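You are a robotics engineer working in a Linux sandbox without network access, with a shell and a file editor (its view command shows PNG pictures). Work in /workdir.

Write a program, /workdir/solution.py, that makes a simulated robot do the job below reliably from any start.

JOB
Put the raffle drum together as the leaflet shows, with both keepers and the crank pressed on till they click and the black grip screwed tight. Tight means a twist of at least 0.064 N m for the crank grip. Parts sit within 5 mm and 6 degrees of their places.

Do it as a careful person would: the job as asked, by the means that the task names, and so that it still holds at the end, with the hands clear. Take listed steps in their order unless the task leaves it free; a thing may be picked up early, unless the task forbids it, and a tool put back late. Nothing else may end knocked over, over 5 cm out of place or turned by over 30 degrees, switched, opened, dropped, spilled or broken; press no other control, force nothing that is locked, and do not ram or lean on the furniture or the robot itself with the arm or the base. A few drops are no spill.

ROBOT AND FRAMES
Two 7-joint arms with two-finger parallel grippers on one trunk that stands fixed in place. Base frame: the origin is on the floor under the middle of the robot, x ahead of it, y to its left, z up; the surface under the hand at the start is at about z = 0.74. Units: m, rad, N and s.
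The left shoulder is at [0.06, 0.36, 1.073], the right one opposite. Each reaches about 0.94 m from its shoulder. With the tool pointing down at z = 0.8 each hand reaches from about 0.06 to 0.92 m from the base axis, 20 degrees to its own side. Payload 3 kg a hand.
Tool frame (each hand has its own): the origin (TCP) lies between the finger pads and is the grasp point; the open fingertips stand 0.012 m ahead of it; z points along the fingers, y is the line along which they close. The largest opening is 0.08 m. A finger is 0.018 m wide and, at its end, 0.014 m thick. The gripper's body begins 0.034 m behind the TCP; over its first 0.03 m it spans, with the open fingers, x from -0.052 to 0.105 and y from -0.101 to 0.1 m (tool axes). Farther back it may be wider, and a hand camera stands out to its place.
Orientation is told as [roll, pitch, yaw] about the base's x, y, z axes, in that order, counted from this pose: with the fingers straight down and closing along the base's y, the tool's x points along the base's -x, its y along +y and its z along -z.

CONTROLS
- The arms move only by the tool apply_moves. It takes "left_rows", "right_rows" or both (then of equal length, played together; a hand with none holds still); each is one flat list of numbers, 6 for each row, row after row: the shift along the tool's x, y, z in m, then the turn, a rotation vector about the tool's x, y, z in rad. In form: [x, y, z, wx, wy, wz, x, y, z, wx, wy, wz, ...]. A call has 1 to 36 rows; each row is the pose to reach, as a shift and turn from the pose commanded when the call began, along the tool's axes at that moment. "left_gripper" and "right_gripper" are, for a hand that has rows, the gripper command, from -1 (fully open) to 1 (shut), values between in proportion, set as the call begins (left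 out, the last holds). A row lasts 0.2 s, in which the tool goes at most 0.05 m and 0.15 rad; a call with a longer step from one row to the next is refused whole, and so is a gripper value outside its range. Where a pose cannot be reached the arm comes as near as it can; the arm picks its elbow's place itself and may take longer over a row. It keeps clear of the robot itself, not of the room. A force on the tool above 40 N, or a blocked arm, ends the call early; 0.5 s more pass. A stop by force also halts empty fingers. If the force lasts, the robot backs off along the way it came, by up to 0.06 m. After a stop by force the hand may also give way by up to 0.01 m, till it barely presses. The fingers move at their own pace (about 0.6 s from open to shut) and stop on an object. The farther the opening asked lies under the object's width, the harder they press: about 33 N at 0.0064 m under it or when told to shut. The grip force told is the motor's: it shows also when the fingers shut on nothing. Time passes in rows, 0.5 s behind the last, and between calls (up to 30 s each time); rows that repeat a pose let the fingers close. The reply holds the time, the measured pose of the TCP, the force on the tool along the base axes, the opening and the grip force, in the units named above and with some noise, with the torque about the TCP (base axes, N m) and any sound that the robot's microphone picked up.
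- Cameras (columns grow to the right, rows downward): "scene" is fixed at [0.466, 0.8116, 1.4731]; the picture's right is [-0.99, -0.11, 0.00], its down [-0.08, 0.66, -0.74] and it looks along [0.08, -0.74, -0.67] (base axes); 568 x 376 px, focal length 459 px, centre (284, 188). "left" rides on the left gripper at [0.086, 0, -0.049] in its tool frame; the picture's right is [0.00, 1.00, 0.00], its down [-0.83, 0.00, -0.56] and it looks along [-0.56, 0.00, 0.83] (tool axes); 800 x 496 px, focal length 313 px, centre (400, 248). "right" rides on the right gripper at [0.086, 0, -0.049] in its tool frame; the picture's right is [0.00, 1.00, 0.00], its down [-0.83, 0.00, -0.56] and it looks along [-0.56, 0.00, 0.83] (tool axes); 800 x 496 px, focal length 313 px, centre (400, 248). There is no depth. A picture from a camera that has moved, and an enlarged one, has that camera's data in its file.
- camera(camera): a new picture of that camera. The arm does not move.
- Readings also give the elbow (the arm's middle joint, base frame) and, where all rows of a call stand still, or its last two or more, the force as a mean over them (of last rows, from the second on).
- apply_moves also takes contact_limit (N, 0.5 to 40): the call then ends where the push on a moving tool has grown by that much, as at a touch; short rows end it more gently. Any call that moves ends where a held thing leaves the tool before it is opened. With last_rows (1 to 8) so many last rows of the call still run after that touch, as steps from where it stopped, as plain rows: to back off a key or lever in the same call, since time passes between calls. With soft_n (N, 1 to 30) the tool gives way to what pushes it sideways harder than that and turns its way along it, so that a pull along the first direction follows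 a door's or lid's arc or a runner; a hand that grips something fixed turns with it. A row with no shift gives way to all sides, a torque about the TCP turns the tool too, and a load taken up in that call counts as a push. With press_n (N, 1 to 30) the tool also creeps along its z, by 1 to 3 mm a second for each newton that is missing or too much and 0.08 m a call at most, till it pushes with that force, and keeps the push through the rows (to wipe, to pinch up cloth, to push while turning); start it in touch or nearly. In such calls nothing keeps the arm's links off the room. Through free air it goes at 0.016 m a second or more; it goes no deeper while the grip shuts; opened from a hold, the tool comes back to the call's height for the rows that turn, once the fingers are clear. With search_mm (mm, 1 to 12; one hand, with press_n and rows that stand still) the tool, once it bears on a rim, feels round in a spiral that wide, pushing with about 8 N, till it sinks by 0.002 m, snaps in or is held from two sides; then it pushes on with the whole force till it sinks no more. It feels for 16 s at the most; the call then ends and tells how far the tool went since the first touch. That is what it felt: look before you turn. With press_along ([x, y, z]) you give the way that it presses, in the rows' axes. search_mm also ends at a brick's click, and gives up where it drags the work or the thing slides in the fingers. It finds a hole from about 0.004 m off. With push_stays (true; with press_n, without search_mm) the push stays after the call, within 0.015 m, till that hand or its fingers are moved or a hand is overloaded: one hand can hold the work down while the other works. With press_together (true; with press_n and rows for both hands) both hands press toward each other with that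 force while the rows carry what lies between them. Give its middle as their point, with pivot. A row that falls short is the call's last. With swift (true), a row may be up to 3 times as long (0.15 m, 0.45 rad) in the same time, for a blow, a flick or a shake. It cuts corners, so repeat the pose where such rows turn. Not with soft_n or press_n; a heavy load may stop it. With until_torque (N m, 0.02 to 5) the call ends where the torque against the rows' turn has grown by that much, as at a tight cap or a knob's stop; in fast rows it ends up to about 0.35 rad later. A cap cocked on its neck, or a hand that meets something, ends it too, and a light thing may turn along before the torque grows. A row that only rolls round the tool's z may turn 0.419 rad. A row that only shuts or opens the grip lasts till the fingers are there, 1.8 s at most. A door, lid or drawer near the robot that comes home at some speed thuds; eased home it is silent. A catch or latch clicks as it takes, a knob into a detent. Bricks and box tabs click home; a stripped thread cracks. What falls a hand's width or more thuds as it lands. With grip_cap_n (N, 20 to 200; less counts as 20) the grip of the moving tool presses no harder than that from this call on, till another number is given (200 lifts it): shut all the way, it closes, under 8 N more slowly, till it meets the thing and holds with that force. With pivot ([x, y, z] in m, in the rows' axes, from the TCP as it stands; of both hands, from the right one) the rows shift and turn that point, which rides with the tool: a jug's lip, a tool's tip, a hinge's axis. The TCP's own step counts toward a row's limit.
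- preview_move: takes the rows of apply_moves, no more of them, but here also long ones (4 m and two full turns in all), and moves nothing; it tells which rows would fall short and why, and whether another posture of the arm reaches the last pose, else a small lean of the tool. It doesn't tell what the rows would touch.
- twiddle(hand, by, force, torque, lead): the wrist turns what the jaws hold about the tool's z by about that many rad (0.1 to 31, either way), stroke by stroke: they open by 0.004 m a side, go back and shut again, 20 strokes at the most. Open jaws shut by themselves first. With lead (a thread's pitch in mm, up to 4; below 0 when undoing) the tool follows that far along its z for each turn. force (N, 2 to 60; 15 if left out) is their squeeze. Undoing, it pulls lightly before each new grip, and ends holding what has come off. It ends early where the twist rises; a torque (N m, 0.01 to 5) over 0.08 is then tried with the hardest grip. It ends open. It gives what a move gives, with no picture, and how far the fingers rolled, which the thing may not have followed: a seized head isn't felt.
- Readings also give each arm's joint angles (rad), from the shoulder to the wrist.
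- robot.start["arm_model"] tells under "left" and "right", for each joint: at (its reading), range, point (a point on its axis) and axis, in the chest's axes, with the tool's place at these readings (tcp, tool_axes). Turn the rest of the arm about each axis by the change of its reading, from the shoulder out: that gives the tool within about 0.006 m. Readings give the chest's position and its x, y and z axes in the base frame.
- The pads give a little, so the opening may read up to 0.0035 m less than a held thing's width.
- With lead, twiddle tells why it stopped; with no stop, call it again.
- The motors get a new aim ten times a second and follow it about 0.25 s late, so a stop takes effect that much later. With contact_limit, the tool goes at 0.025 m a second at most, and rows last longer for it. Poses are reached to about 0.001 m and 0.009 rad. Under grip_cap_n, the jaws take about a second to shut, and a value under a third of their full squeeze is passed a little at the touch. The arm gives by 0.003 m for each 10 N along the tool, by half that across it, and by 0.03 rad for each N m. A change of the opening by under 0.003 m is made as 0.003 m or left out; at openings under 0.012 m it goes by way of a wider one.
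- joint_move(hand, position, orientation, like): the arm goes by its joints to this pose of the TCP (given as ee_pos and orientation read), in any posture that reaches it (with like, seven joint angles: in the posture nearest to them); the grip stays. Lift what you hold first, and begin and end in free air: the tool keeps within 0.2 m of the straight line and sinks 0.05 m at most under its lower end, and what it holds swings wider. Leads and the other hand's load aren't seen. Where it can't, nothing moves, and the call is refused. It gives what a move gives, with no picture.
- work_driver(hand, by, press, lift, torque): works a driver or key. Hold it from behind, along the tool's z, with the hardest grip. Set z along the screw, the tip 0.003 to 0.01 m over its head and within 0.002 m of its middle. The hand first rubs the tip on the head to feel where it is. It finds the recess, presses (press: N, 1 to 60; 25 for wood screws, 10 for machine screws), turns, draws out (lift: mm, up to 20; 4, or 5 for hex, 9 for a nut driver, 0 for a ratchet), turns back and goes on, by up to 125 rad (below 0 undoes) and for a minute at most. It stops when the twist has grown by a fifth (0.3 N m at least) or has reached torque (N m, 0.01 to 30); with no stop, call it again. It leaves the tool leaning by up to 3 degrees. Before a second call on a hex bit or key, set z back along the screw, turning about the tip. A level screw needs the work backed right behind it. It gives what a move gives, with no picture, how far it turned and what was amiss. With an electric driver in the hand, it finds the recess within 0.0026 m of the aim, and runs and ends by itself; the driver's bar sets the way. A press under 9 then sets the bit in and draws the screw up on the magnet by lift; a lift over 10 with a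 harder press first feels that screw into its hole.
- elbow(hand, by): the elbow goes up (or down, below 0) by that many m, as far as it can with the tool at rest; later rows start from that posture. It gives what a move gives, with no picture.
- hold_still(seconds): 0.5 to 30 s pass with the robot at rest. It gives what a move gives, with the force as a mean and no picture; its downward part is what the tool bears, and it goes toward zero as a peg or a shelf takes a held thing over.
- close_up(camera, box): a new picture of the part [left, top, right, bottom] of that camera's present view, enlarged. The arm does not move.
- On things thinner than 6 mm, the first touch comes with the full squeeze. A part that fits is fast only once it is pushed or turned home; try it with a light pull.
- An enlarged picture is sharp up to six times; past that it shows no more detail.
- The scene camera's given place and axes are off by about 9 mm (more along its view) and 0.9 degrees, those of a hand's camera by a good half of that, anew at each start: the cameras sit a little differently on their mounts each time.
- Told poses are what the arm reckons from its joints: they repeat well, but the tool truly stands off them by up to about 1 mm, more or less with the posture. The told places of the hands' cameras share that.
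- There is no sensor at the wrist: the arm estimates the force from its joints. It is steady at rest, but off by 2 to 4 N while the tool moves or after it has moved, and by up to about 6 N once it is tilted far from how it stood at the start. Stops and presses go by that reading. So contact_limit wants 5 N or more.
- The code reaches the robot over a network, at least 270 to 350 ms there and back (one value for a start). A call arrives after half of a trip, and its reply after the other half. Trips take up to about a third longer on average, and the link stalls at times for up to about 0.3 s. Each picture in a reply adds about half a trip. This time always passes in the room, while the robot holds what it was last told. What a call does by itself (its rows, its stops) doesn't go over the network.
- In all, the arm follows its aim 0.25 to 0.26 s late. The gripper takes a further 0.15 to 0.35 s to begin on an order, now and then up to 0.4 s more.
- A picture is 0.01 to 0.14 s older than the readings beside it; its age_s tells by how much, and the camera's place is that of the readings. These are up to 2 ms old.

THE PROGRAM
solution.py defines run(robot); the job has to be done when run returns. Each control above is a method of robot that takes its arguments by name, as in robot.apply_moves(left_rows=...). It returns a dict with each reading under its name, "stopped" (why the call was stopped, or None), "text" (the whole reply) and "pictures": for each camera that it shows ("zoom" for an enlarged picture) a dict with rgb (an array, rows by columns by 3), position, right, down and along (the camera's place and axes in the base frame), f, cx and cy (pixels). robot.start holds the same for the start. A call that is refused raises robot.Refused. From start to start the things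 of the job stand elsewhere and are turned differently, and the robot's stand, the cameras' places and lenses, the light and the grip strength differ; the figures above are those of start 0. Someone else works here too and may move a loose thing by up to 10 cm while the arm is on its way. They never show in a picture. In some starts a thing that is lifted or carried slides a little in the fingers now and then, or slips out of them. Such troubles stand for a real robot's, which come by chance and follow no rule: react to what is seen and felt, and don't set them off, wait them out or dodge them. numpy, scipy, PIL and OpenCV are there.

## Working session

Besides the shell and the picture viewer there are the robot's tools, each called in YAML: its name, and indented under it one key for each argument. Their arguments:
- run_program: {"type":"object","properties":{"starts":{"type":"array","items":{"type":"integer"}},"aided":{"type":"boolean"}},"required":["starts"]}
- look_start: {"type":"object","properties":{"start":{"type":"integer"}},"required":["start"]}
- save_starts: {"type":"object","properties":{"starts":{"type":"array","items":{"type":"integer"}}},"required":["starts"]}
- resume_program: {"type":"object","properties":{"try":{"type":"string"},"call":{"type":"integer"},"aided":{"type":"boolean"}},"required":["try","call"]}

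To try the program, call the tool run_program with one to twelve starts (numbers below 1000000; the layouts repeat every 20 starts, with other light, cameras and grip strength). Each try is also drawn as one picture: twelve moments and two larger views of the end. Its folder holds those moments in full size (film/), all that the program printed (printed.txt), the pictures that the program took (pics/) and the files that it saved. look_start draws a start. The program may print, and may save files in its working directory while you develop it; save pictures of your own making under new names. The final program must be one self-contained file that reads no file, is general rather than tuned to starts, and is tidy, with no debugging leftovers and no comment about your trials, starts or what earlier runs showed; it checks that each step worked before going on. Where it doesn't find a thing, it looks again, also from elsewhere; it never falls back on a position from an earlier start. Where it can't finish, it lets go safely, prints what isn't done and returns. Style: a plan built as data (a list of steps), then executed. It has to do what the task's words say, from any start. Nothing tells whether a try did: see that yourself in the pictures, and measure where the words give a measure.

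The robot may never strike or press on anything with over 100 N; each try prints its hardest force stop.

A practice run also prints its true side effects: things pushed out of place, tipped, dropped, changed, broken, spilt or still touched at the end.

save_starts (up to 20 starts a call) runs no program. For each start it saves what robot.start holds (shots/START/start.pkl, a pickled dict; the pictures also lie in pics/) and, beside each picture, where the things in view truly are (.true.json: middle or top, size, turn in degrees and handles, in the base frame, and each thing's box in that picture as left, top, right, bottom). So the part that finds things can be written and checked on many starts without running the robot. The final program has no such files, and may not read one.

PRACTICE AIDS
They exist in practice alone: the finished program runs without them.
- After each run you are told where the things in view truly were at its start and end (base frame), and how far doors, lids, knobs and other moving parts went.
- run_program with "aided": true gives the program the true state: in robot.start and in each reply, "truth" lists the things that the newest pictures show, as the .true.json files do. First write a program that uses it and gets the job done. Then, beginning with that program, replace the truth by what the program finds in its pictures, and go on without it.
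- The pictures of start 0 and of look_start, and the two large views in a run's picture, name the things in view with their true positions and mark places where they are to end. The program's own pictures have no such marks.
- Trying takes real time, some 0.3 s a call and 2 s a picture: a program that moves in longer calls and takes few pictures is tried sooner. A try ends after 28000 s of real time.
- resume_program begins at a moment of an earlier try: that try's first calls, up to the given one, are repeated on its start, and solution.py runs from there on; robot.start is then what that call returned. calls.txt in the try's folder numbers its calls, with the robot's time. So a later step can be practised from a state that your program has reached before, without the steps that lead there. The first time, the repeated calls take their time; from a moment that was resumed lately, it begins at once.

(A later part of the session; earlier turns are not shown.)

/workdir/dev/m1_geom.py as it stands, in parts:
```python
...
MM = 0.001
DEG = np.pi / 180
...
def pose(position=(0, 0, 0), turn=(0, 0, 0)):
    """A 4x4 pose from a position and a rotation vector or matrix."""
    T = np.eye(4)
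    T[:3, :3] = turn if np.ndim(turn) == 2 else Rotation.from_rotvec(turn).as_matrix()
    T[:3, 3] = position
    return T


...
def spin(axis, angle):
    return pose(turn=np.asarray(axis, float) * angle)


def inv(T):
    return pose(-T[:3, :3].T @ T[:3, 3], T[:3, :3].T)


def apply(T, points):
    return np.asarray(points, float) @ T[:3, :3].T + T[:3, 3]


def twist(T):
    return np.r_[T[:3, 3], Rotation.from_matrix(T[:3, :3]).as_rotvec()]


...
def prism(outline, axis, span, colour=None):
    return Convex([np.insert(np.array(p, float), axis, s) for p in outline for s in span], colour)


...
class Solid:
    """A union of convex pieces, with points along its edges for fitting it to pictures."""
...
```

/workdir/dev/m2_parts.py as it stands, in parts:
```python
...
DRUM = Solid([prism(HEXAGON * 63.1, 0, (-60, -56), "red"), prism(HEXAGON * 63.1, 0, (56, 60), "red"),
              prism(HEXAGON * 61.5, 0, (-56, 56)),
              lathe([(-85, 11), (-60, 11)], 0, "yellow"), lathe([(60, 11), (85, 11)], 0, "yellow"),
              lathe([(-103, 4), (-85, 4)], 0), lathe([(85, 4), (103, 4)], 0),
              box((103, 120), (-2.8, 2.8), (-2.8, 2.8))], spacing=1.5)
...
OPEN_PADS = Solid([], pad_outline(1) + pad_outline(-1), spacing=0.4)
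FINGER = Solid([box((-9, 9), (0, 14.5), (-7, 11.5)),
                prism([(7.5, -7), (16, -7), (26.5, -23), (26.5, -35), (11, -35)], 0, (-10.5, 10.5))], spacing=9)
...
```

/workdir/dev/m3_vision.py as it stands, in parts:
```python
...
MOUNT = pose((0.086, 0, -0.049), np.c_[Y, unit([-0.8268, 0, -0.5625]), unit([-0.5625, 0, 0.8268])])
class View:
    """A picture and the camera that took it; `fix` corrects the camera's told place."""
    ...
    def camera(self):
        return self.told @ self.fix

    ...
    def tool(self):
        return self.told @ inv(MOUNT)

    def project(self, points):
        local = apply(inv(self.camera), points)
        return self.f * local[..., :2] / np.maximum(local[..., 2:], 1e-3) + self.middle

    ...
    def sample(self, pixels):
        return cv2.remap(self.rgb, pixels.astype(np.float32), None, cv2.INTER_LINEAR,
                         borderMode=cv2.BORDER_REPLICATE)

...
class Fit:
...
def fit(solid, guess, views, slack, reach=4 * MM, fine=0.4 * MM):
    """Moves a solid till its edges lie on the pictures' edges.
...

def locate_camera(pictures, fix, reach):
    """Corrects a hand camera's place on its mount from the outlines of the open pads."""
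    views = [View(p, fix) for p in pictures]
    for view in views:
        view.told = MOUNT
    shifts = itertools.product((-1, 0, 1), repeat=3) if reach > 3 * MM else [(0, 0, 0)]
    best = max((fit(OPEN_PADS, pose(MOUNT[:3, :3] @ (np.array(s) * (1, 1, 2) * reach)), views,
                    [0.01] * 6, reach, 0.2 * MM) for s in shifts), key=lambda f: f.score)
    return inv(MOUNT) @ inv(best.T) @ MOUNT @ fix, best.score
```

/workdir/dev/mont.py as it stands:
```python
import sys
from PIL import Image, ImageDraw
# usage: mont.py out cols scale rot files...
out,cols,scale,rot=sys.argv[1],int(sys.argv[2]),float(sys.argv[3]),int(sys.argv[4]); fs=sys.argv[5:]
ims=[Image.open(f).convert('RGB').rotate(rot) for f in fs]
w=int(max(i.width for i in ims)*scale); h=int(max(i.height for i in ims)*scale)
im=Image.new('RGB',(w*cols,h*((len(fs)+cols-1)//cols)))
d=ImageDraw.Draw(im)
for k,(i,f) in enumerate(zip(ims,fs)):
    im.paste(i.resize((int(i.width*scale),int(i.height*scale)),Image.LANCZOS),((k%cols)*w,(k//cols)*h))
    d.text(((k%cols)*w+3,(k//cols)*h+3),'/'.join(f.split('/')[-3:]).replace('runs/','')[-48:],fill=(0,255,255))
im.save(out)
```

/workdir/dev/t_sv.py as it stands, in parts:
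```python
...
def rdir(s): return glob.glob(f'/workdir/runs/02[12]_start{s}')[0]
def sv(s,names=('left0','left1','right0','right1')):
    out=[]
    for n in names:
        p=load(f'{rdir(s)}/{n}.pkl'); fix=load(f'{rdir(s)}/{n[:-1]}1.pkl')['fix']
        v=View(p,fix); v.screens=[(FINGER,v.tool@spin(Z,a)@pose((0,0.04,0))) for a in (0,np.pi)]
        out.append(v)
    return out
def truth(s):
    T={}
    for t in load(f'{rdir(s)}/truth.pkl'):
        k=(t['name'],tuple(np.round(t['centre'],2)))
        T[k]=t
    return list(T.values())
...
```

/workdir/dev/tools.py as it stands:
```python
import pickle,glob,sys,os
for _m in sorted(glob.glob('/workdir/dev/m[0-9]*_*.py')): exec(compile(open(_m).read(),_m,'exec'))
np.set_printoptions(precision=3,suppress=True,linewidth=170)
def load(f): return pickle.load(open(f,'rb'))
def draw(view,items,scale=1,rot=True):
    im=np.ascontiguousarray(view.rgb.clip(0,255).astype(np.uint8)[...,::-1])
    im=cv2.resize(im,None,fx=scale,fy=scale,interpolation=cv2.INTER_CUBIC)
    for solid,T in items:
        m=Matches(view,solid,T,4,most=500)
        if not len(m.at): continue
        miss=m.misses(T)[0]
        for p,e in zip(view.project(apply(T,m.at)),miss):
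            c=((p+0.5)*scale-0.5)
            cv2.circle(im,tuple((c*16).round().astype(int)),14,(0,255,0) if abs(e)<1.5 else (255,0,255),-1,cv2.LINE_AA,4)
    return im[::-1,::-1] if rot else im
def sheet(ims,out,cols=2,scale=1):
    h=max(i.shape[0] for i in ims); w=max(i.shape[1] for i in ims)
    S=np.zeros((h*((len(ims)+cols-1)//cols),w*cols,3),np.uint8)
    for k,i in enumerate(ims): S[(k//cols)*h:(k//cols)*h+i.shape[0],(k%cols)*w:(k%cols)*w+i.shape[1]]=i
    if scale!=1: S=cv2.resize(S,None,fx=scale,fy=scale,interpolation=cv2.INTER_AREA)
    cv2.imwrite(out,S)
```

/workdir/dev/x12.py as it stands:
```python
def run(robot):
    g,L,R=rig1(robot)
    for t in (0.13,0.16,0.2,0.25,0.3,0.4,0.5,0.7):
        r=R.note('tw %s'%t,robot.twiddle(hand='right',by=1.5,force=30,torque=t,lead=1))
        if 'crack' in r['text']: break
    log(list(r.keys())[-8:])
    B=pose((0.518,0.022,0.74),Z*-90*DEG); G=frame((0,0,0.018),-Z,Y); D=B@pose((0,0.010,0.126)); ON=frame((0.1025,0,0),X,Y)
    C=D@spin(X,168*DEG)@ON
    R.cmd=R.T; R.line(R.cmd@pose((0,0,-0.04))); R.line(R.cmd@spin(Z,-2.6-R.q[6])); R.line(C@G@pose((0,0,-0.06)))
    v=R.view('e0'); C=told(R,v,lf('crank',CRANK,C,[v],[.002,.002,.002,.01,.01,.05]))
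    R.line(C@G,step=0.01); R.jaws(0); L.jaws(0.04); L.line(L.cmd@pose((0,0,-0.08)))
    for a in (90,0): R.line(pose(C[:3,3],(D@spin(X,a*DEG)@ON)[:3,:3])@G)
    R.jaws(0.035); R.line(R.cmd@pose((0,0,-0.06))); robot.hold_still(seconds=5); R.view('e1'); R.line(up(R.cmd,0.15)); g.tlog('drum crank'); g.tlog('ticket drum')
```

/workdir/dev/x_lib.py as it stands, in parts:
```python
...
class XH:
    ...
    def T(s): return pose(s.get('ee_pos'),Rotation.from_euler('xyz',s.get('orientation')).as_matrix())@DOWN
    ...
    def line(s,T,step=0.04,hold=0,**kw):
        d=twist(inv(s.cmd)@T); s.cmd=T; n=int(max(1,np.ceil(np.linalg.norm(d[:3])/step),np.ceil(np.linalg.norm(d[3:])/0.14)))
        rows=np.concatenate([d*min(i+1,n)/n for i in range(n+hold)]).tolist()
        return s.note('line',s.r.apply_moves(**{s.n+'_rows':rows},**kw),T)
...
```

View /workdir/pics/a.png

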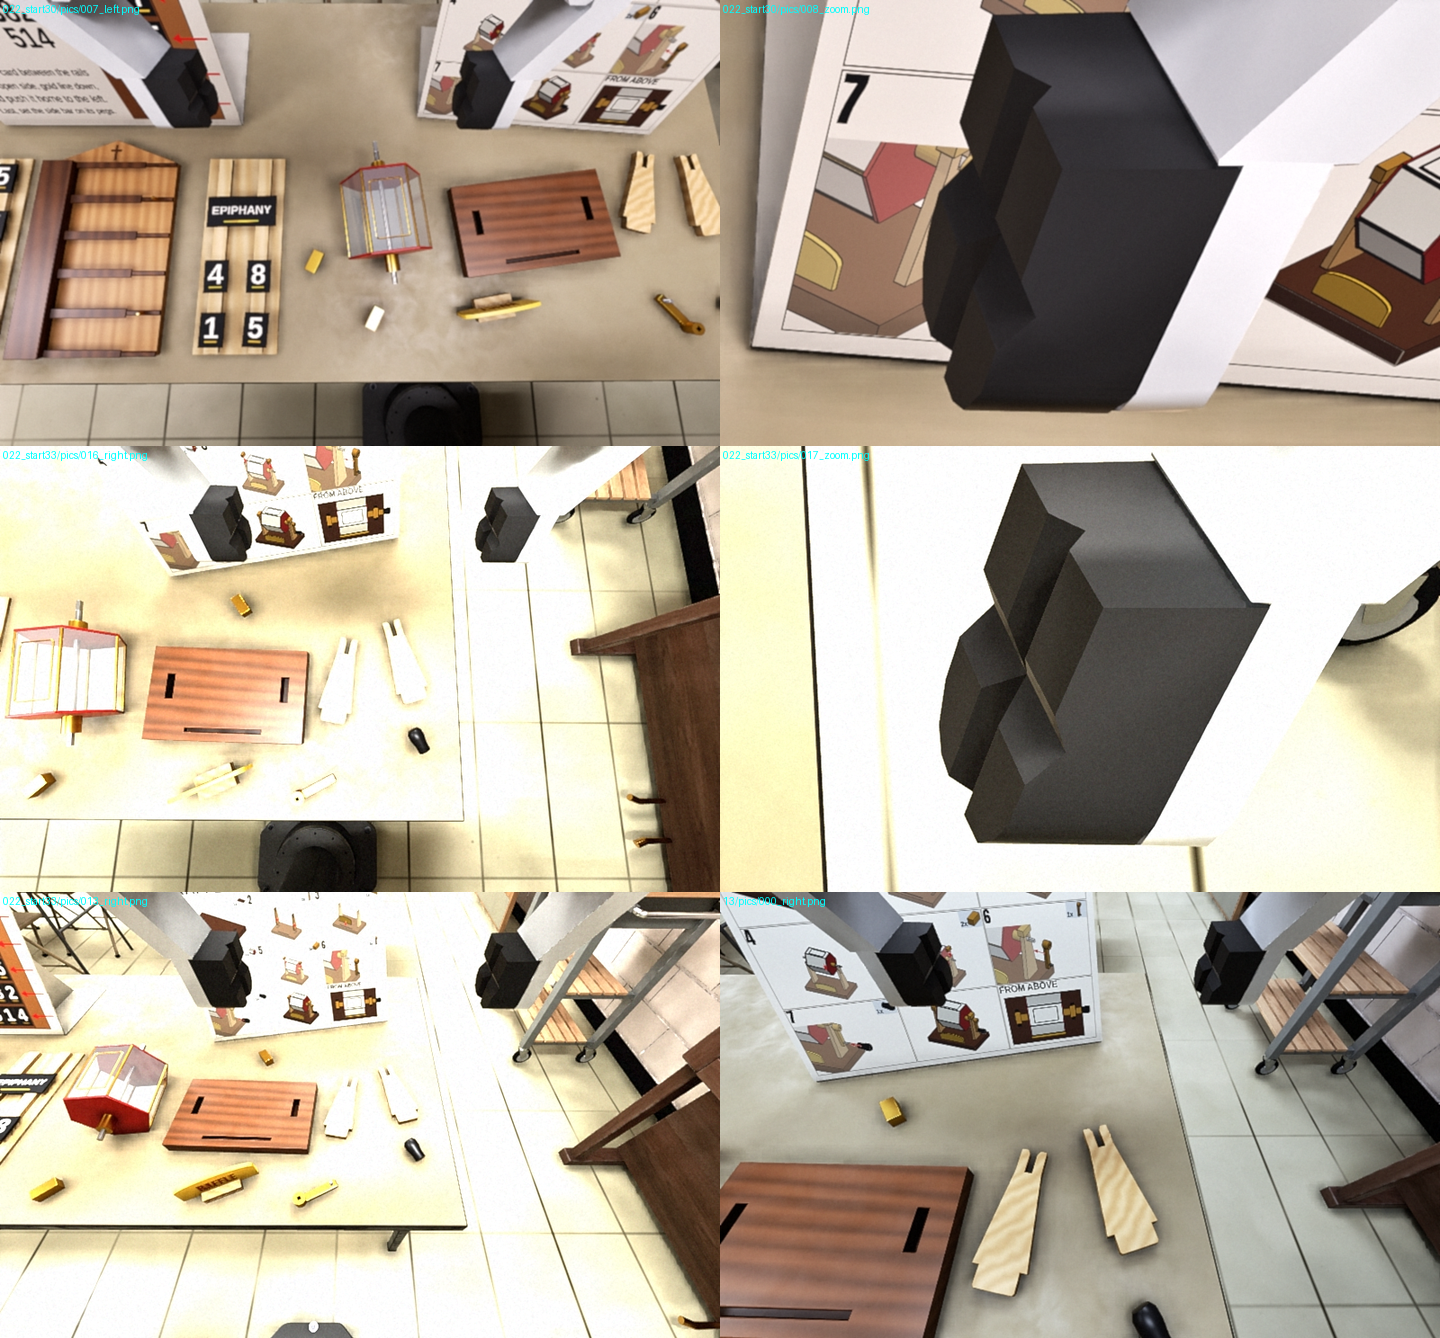

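```bash
cd /workdir && cat > dev/t_a.py <<'EOF'
__name__='x'
exec(open('/workdir/dev/t_sv.py').read())
import json,time
def jp(f):
    p=json.load(open(f+'.json')); p['rgb']=cv2.imread(f+'.png')[...,::-1]; return p
p=jp('runs/022_start30/pics/007_left')
v=View(p); v.told=MOUNT
res=[]
t=time.time()
for s in itertools.product((-2,-1,0,1,2),repeat=3):
    f=fit(OPEN_PADS,pose(MOUNT[:3,:3]@(np.array(s)*(1,1,2)*4*MM)),[v],[0.01]*6,4*MM,0.2*MM)
    res.append((f.score,s,twist(inv(MOUNT)@inv(f.T)@MOUNT)*1000))
print(time.time()-t)
res.sort(key=lambda r:-r[0])
for r in res[:30]: print(r)
for s in range(20,40):
    print(s,[ (int(np.median(cv2.imread(f'{rdir(s)}/pics/000_{h}.png'))),int(np.median(cv2.imread(f'{rdir(s)}/{h}0.png'))),int(np.median(cv2.imread(f'{rdir(s)}/{h}1.png')))) for h in ('left','right')])
EOF
python3 dev/t_a.py; python3 dev/mont.py pics/a.png 3 0.6 180 runs/022_start33/pics/000_right.png runs/022_start33/pics/000_left.png runs/021_start29/pics/000_right.png runs/021_start23/pics/000_left.png runs/021_start21/pics/000_left.png runs/021_start28/pics/000_right.png; python3 - <<'EOF'
import pickle
for s in range(20):
    d=pickle.load(open(f'/workdir/shots/{s}/start.pkl','rb')); print(s,d['left_ee_pos'],d['left_orientation'],d['right_ee_pos'],d['right_orientation'],d['chest position'])
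EOF
```

```text
2.2672770023345947
(0.988479262672811, (2, -2, -1), array([-7.936,  1.947,  3.679, -2.711, -5.793, -2.753]))
(0.988479262672811, (2, -1, -1), array([-7.934,  1.948,  3.678, -2.7  , -5.806, -2.749]))
(0.988479262672811, (2, 0, -1), array([-7.934,  1.946,  3.678, -2.713, -5.81 , -2.747]))
(0.988479262672811, (2, 0, 0), array([-7.929,  1.946,  3.676, -2.707, -5.845, -2.731]))
(0.6820276497695853, (2, 1, 0), array([ -7.442,   0.844,   2.576,  -1.686, -11.657, -18.254]))
(0.6751152073732719, (2, -1, 0), array([-7.729,  2.478,  2.933,  0.582, -0.241,  8.89 ]))
(0.5506912442396313, (2, 2, 2), array([ -8.108,  -9.223, -18.54 ,  -1.098,  -3.151,  -0.386]))
(0.5414746543778802, (-1, 1, 2), array([  3.721,  -8.752, -17.931,  -3.506,  -3.322,  -0.321]))
(0.5414746543778802, (-1, 2, 2), array([  3.72 ,  -8.753, -17.931,  -3.493,  -3.343,  -0.389]))
(0.532258064516129, (-1, -2, -2), array([ 3.339,  9.119, 19.21 , -0.805,  5.314,  8.944]))
(0.5230414746543779, (0, 1, 1), array([-1.044, -4.153, -9.67 , -1.785, -0.01 ,  4.302]))
(0.5161290322580645, (0, 0, 1), array([-1.052, -4.152, -9.668, -1.771,  0.034,  4.256]))
(0.5023041474654378, (2, 1, -1), array([-8.238, -1.37 ,  8.956,  0.59 , -3.418, -3.745]))
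(0.49078341013824883, (0, -1, -2), array([ 0.38 ,  4.504, 13.3  , -2.579,  1.091,  7.246]))
(0.4792626728110599, (2, 1, 2), array([ -8.173,  -7.66 , -20.685,  -1.371,  -2.111,   0.14 ]))
(0.4769585253456221, (0, -2, -2), array([ 0.399,  4.55 , 13.411, -3.033,  1.253,  6.663]))
(0.4769585253456221, (1, 2, 1), array([-4.245, -7.952, -8.162, -1.349, -4.444, -9.431]))
(0.46543778801843316, (2, 0, 1), array([ -9.6  ,  -3.007, -10.294,  -1.52 ,  -6.3  ,  -9.211]))
(0.4631336405529954, (0, 0, 0), array([-0.092,  0.944,  2.153, -0.591, -5.13 , -8.814]))
(0.4631336405529954, (1, -2, -1), array([-5.86 ,  3.676,  7.519,  2.134,  5.131,  2.377]))
(0.4631336405529954, (1, -1, -1), array([-5.871,  3.678,  7.518,  2.173,  5.211,  2.321]))
(0.4608294930875576, (1, 0, 1), array([-3.325, -0.187, -7.328,  1.889,  4.115, 17.286]))
(0.45622119815668205, (2, 1, 1), array([ -9.639,  -3.113, -10.417,  -1.124,  -6.557, -10.663]))
(0.4470046082949309, (2, -2, -2), array([-8.827,  5.444, 14.606, -3.533, -6.049, -4.361]))
(0.4470046082949309, (2, 0, 2), array([ -9.77 ,  -1.879, -19.688,  -0.087,  -1.258,  -2.994]))
(0.4377880184331797, (1, 0, 0), array([-5.688,  0.277, -1.749,  1.523,  4.748, 11.834]))
(0.43548387096774194, (-1, 2, -2), array([ 2.903, -8.188, 13.669,  0.97 ,  1.039, -0.715]))
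(0.43317972350230416, (1, -1, 0), array([-5.687,  0.278, -1.754,  1.564,  4.743, 11.803]))
(0.4216589861751152, (1, 1, 2), array([ -2.549,  -4.015, -13.233,   0.618,  -5.303, -11.57 ]))
(0.41935483870967744, (1, -1, 1), array([-3.955,  1.324, -9.032,  0.971,  2.977,  7.75 ]))
20 [(119, 127, 127), (110, 112, 101)]
21 [(145, 148, 154), (102, 113, 121)]
22 [(120, 133, 126), (111, 137, 119)]
23 [(97, 98, 102), (128, 114, 120)]
24 [(135, 135, 132), (149, 147, 130)]
25 [(145, 143, 135), (129, 133, 127)]
26 [(139, 128, 136), (134, 140, 135)]
27 [(145, 138, 139), (117, 121, 128)]
28 [(153, 142, 148), (135, 141, 146)]
29 [(150, 132, 160), (157, 181, 164)]
30 [(135, 146, 157), (123, 137, 138)]
31 [(153, 142, 172), (124, 138, 129)]
32 [(100, 114, 116), (101, 99, 99)]
33 [(125, 143, 137), (226, 246, 219)]
34 [(168, 173, 164), (173, 177, 174)]
35 [(137, 150, 146), (132, 134, 140)]
36 [(150, 149, 152), (130, 144, 140)]
37 [(126, 133, 142), (143, 149, 158)]
38 [(129, 145, 143), (134, 140, 135)]
39 [(118, 141, 113), (115, 125, 110)]
0 [0.4412, 0.3617, 1.0647] [0.0, 0.0, 0.0] [0.5491, -0.1262, 1.0003] [0.0, 0.0, -0.002] [0.0002, -0.0, 1.073]
1 [0.51, 0.1413, 1.0651] [0.002, 0.0, 0.0] [0.5059, -0.3523, 1.0094] [0.0, 0.0, 0.0] [-0.0001, 0.0001, 1.073]
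2 [0.4571, 0.2547, 1.0321] [0.0, 0.002, 0.002] [0.5481, -0.2452, 1.0415] [0.0, 0.0, 0.0] [0.0, 0.0, 1.0731]
3 [0.5031, 0.1349, 1.0313] [0.0, 0.0, 0.0] [0.5494, -0.2746, 1.0601] [0.0, 0.0, 0.0] [-0.0001, 0.0001, 1.073]
4 [0.5823, 0.1966, 1.0354] [0.0, 0.0, 0.0] [0.5936, -0.3126, 1.0521] [0.0, 0.0, 0.002] [-0.0003, -0.0001, 1.073]
5 [0.5057, 0.1, 0.9918] [0.0, 0.0, 0.0] [0.6173, -0.2829, 1.0548] [0.0, 0.0, -0.004] [-0.0001, 0.0001, 1.073]
6 [0.5665, 0.1866, 1.0362] [0.0, 0.0, 0.0] [0.5772, -0.2997, 1.0076] [0.0, 0.0, 0.0] [-0.0001, -0.0002, 1.0729]
7 [0.4844, 0.2596, 1.0655] [0.0, 0.0, 0.0] [0.579, -0.1075, 1.0947] [0.0, 0.0, 0.0] [-0.0, -0.0001, 1.0731]
8 [0.6343, 0.2649, 1.0784] [0.0, 0.0, 0.0] [0.608, -0.3412, 1.0334] [0.0, 0.0, 0.0] [0.0001, 0.0001, 1.0729]
9 [0.4955, 0.2409, 1.0921] [0.002, 0.0, -0.002] [0.5284, -0.148, 0.9887] [0.0, -0.002, 0.0] [-0.0001, -0.0, 1.0729]
10 [0.5066, 0.0952, 1.0111] [0.0, 0.0, 0.0] [0.475, -0.3209, 1.094] [0.0, -0.002, 0.002] [-0.0, -0.0001, 1.0731]
11 [0.6578, 0.1999, 0.9872] [0.002, -0.002, -0.002] [0.6045, -0.2562, 1.0315] [0.0, 0.0, 0.0] [0.0001, 0.0001, 1.0731]
12 [0.6176, 0.1503, 0.9969] [0.002, -0.004, -0.004] [0.5655, -0.4051, 0.9879] [0.0, 0.0, 0.0] [0.0, -0.0001, 1.0728]
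13 [0.4451, 0.2578, 1.0059] [0.0, 0.0, -0.002] [0.6005, -0.184, 1.0075] [0.0, 0.002, 0.0] [-0.0001, 0.0, 1.073]
14 [0.6348, 0.254, 1.0778] [0.002, 0.0, -0.002] [0.6622, -0.2183, 1.0926] [0.0, 0.0, 0.0] [-0.0002, 0.0, 1.0731]
15 [0.601, 0.1589, 1.0765] [-0.002, 0.0, 0.007] [0.557, -0.302, 1.0215] [0.0, 0.0, 0.0] [-0.0, -0.0002, 1.073]
16 [0.5669, 0.1575, 1.0006] [0.0, 0.0, 0.0] [0.5516, -0.4267, 1.0248] [0.0, 0.0, -0.002] [-0.0, -0.0, 1.0729]
17 [0.4552, 0.3082, 1.0582] [0.0, 0.0, 0.0] [0.4084, -0.0419, 1.057] [0.0, 0.0, 0.0] [-0.0001, 0.0001, 1.073]
18 [0.4722, 0.2649, 1.0508] [0.0, 0.0, 0.002] [0.6456, -0.1353, 0.9946] [0.0, 0.0, 0.0] [-0.0, -0.0, 1.073]
19 [0.5027, 0.1863, 1.067] [0.0, 0.0, 0.0] [0.5903, -0.2929, 1.0891] [0.0, 0.0, 0.0] [-0.0001, -0.0001, 1.0727]
```

View /workdir/pics/a.png

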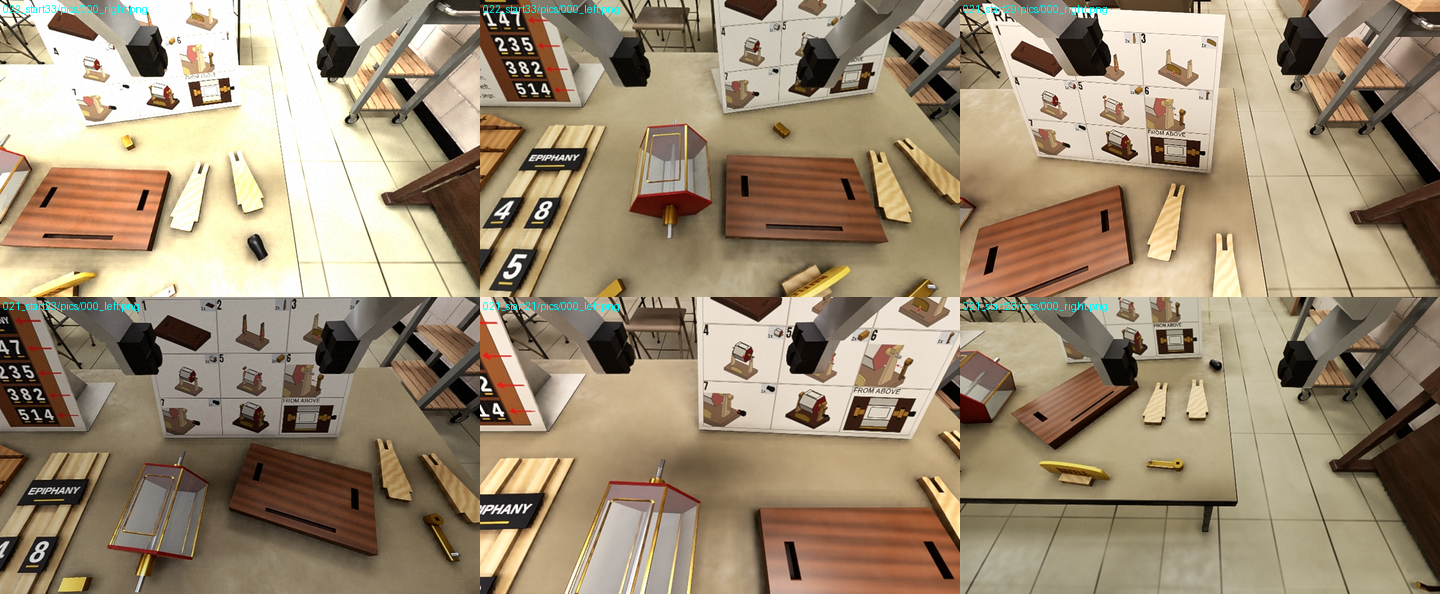

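```bash
cd /workdir
python3 - <<'EOF'
import re
s=open('/workdir/dev/m3_vision.py').read()
a=s.index('def locate_camera')
s=s[:a]+'''def locate_camera(pictures, fix, reach, steps=0):
    """Corrects a hand camera's place on its mount from the outlines of the open pads."""
    views = [View(p, fix) for p in pictures]
    for view in views:
        view.told = MOUNT
    best = Fit(np.eye(4), 0, 0)
    for shift in sorted(itertools.product(range(-steps, steps + 1), repeat=3), key=np.linalg.norm):
        guess = pose(MOUNT[:3, :3] @ (np.array(shift) * (1, 1, 2) * reach))
        best = max(best, fit(OPEN_PADS, guess, views, [0.01] * 6, reach, 0.2 * MM), key=lambda f: f.score)
        if best.score > 0.9:
            break
    return inv(MOUNT) @ inv(best.T) @ MOUNT @ fix, best.score
'''
open('/workdir/dev/m3_vision.py','w').write(s)
EOF
cat > dev/t_a.py <<'EOF'
__name__='x'
exec(open('/workdir/dev/t_sv.py').read())
import json,time
p=load(f'{rdir(30)}/left1.pkl'); p['fix'],sc=locate_camera([p],np.eye(4),4*MM,4); print(sc); pickle.dump(p,open(f'{rdir(30)}/left1.pkl','wb'))
LEAF=Solid([prism([(-96.5,0),(-90,0),(40,265),(36,265)],0,(-210,210))],spacing=4)
ims=[]
for s in (23,29,37):
    t=[t for t in truth(s) if t['name']=='leaflet'][0]; T=pose([*t['centre'][:2],0.74],Z*t['yaw']*DEG)
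    V=sv(s)
    ims+=[draw(V[0],[(LEAF,T)]),draw(V[2],[(LEAF,T)])]
sheet(ims,'pics/a.png',2)
EOF
python3 dev/t_a.py; ls runs/010_start1/*drum*; cat dev/t_dim.py | head -30
```

```text
0.9907834101382489
runs/010_start1/drum0.pkl
runs/010_start1/drum0.png
runs/010_start1/drum1.pkl
runs/010_start1/drum1.png
runs/010_start1/drum10.pkl
runs/010_start1/drum10.png
runs/010_start1/drum11.pkl
runs/010_start1/drum11.png
runs/010_start1/drum12.pkl
runs/010_start1/drum12.png
runs/010_start1/drum13.pkl
runs/010_start1/drum13.png
runs/010_start1/drum14.pkl
runs/010_start1/drum14.png
runs/010_start1/drum15.pkl
runs/010_start1/drum15.png
runs/010_start1/drum16.pkl
runs/010_start1/drum16.png
runs/010_start1/drum17.pkl
runs/010_start1/drum17.png
runs/010_start1/drum2.pkl
runs/010_start1/drum2.png
runs/010_start1/drum3.pkl
runs/010_start1/drum3.png
runs/010_start1/drum4.pkl
runs/010_start1/drum4.png
runs/010_start1/drum5.pkl
runs/010_start1/drum5.png
runs/010_start1/drum6.pkl
runs/010_start1/drum6.png
runs/010_start1/drum7.pkl
runs/010_start1/drum7.png
runs/010_start1/drum8.pkl
runs/010_start1/drum8.png
runs/010_start1/drum9.pkl
runs/010_start1/drum9.png
exec(open('/workdir/dev/tools.py').read())
from scipy.spatial import cKDTree
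def vw(f):
    p=load(f); v=View(p,p['fix']); w=p['width']/2
    v.screens=[(FINGER,v.tool@spin(Z,a)@pose((0,w,0))) for a in (0,np.pi)]; return v
def dimfit(make,p0,T,views,slack,out=None,widths=(2,1.5,1,0.7,0.5,0.4,0.3,0.3),reach=4*MM,prior=1.0):
    names=list(p0); p=np.array([p0[n] for n in names],float); pin=p.copy(); n=len(p)
    mk=lambda p: make(**dict(zip(names,p)))
    T=fit(mk(p),T,views,slack,reach,1*MM).T
    for w in widths:
        S=mk(p); trees=[cKDTree(mk(p+0.004*np.eye(n)[i]).at) for i in range(n)]
        N=n+6+3*len(views); H=np.diag(np.r_[np.ones(n)/(prior*MM)**2,1/np.square(slack),np.ones(3*len(views))/(0.3*MM)**2]); g=np.zeros(N)
        tot=[]
        for k,v in enumerate(views):
            if not hasattr(v,'off'): v.off=np.zeros(3)
            g[n+6+3*k:n+9+3*k]+=v.off/(0.3*MM)**2
            wp=max(2,w*MM*v.f/np.linalg.norm(apply(T,S.centre)-v.camera[:3,3]))
            m=Matches(v,S,T,int(wp+2),most=900)
            if not len(m.at): continue
            miss,wt,J,Jc=m.misses(T); tot+=list(np.abs(miss)<0.75*wp)
            A=np.zeros((len(miss),N)); A[:,n:n+6]=J; A[:,n+6+3*k:n+9+3*k]=Jc[:,:3]
            for i,t in enumerate(trees):
                d,j=t.query(m.at); D=(t.data[j]-m.at)/(0.004*MM); D[d>0.03*MM]=0
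                A[:,i]=np.sum(D*J[:,:3],1)
            wt=wt*trust(miss,wp*1.2)/(1+0.3*wp)**2
            H+=A.T@(A*wt[:,None]); g+=A.T@(miss*wt)
        s=-np.linalg.solve(H,g); p+=s[:n]/MM; T=T@pose(s[n:n+3],s[n+3:n+6])
        for k,v in enumerate(views): d=s[n+6+3*k:n+9+3*k]; v.fix=v.fix@pose(d); v.off+=d
    print({a:round(float(b),2) for a,b in zip(names,p)},'score',np.mean(tot).round(2),'T',twist(T),'off',np.abs([v.off for v in views]).max(0)*1000)
    if out: sheet([draw(v,[(mk(p),T)]) for v in views[:6]],out,3,0.66)
```

View /workdir/pics/a.png

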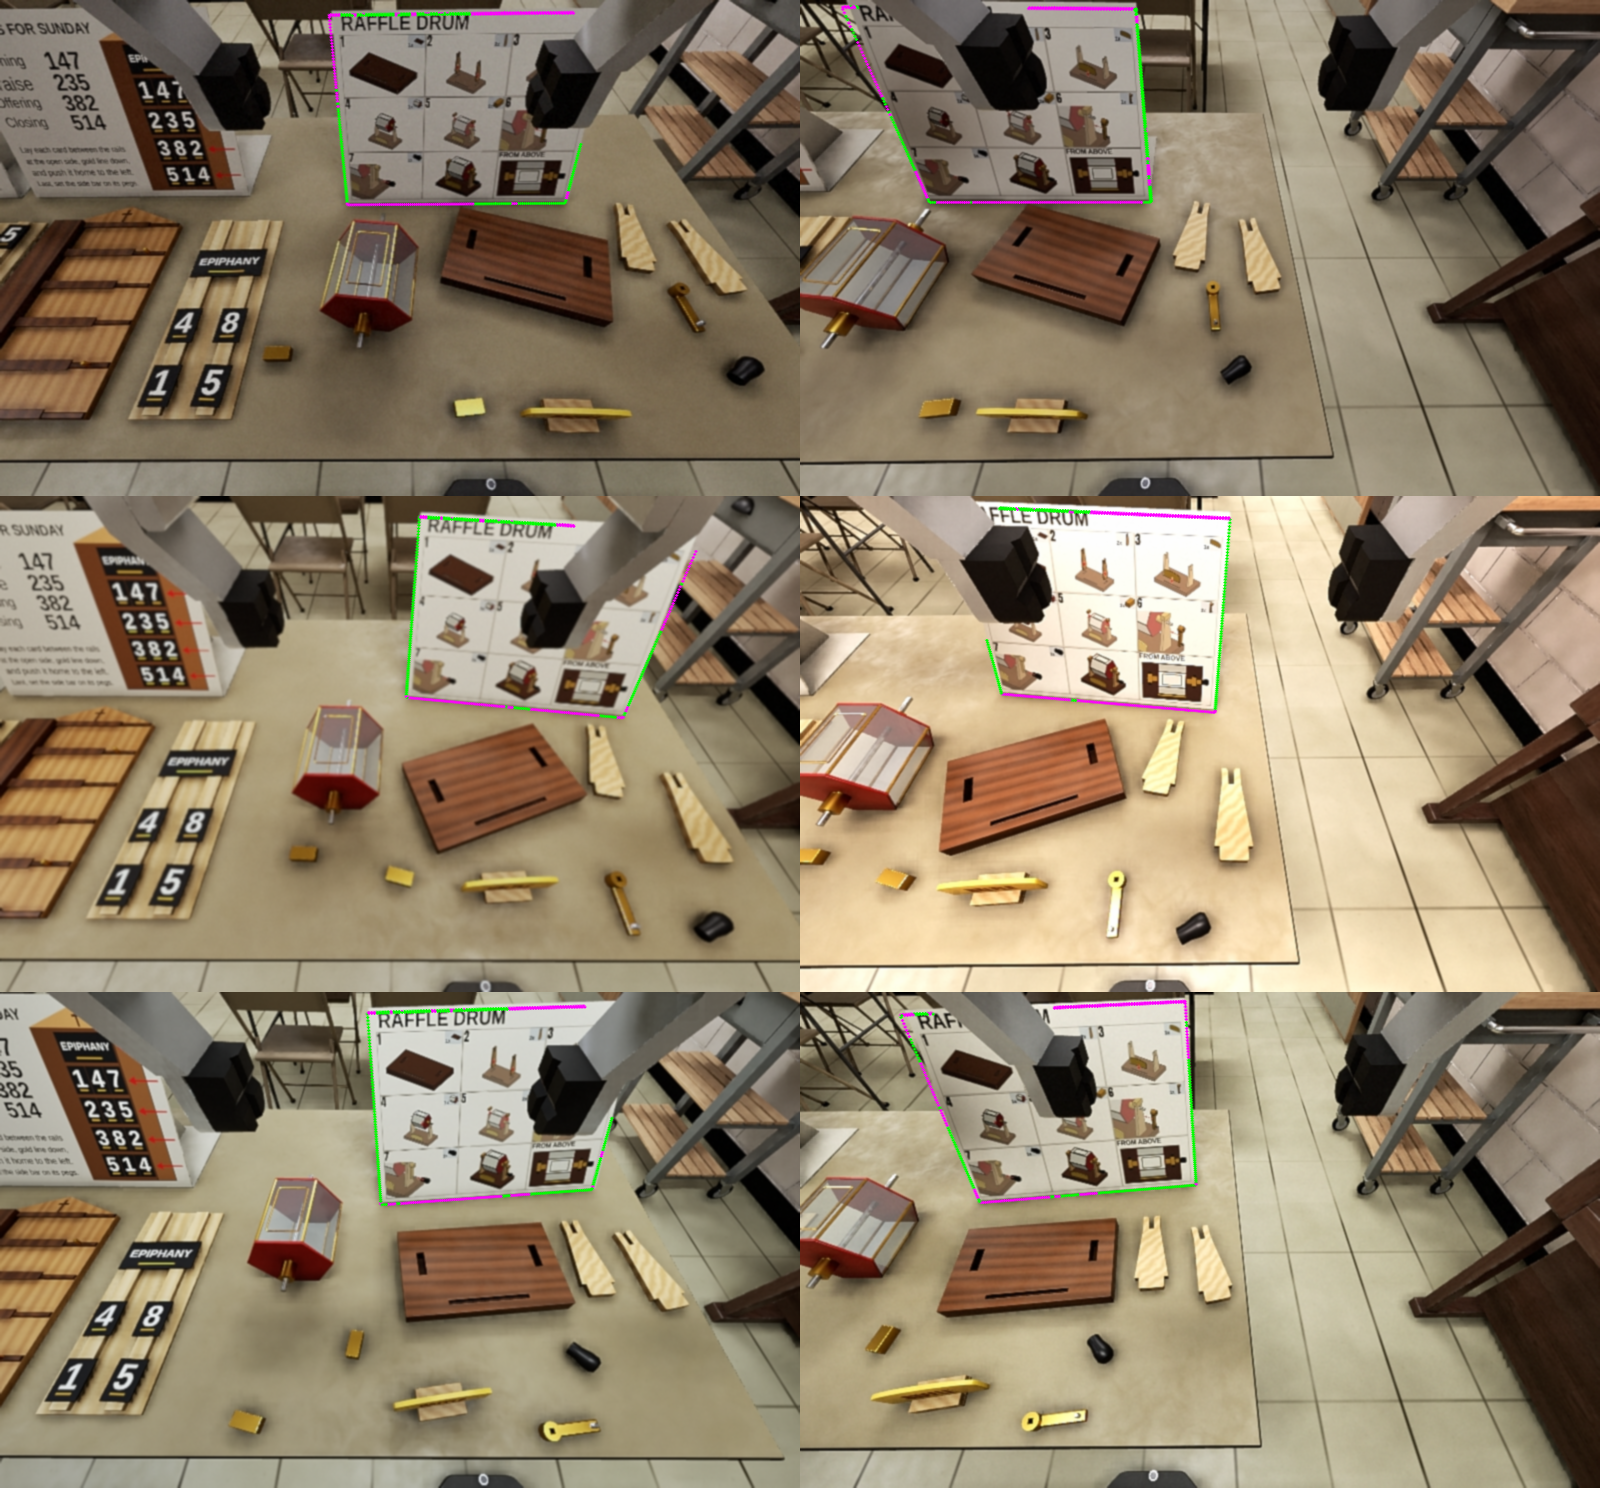

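```bash
cd /workdir && cat > dev/t_a.py <<'EOF'
__name__='x'
exec(open('/workdir/dev/t_sv.py').read())
def vw(f):
    p=load(f); v=View(p,p['fix']); w=p['width']/2
    v.screens=[(FINGER,v.tool@spin(Z,a)@pose((0,w,0))) for a in (0,np.pi)]; return v
def rect(v,T,us,vs,step):
    P=np.stack(np.broadcast_arrays(us[None,:]*MM,vs[:,None]*MM,0),-1); im=np.ascontiguousarray(v.sample(v.project(apply(T,P))).clip(0,255).astype(np.uint8)[...,::-1])
    for i,u in enumerate(us):
        if abs(u/step-round(u/step))<1e-6: cv2.line(im,(i,0),(i,8),(255,0,0)); cv2.putText(im,str(int(round(u))),(i-10,20),0,0.35,(255,0,0))
    for i,u in enumerate(vs):
        if abs(u/step-round(u/step))<1e-6: cv2.line(im,(0,i),(8,i),(255,0,0)); cv2.putText(im,str(int(round(u))),(10,i+4),0,0.35,(255,0,0))
    return im
ims=[]
for s in (23,37):
    t=[t for t in truth(s) if t['name']=='leaflet'][0]; T=pose([*t['centre'][:2],0.74],Z*t['yaw']*DEG)
    ims.append(rect(sv(s)[0],T@pose((0,-0.0965,0.0015),X*65*DEG),np.arange(-250,250,0.625),np.arange(320,-20,-0.625),20))
V=[vw(f'runs/010_start1/drum{i}.pkl') for i in range(18)]
t=[t for t in truth(21) if t['name']=='ticket drum'][0]; print(t)
f=fit(DRUM,pose([*t['centre'][:2],0.7946])@pose((-0.008,0,0)),V[:6],[.01,.01,.002,.01,.01,.1],8*MM); print(twist(f.T),f.score,[ (round(v.f),np.round(v.camera[:3,3],2)) for v in V])
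for i in (0,3): ims.append(rect(V[i],f.T@pose((0,0,0.0545)),np.arange(-100,100,0.25),np.arange(60,-60,-0.25),10))
sheet(ims,'pics/a.png',2)
EOF
python3 dev/t_a.py
```

```text
{'name': 'ticket drum', 'centre': [0.546, 0.296, 0.795], 'size': [0.11, 0.127, 0.223], 'yaw': 177.0, 'tilt': 90, 'foot_top_z': [0.74, 0.85]}
[ 0.537  0.296  0.794 -0.001  0.001 -0.053] 0.8960229995208433 [(573, array([0.52, 0.3 , 1.09])), (1567, array([0.52, 0.3 , 1.09])), (1567, array([0.52, 0.3 , 1.09])), (574, array([0.52, 0.48, 1.02])), (1567, array([0.51, 0.48, 1.02])), (1567, array([0.51, 0.48, 1.02])), (573, array([0.51, 0.11, 1.02])), (1567, array([0.51, 0.11, 1.02])), (1567, array([0.51, 0.11, 1.02])), (573, array([0.36, 0.3 , 1.02])), (1567, array([0.36, 0.3 , 1.02])), (1567, array([0.36, 0.3 , 1.02])), (572, array([0.67, 0.41, 1.04])), (1567, array([0.67, 0.41, 1.04])), (1567, array([0.67, 0.41, 1.04])), (574, array([0.66, 0.17, 1.04])), (1567, array([0.66, 0.17, 1.04])), (1567, array([0.66, 0.17, 1.04]))]
```

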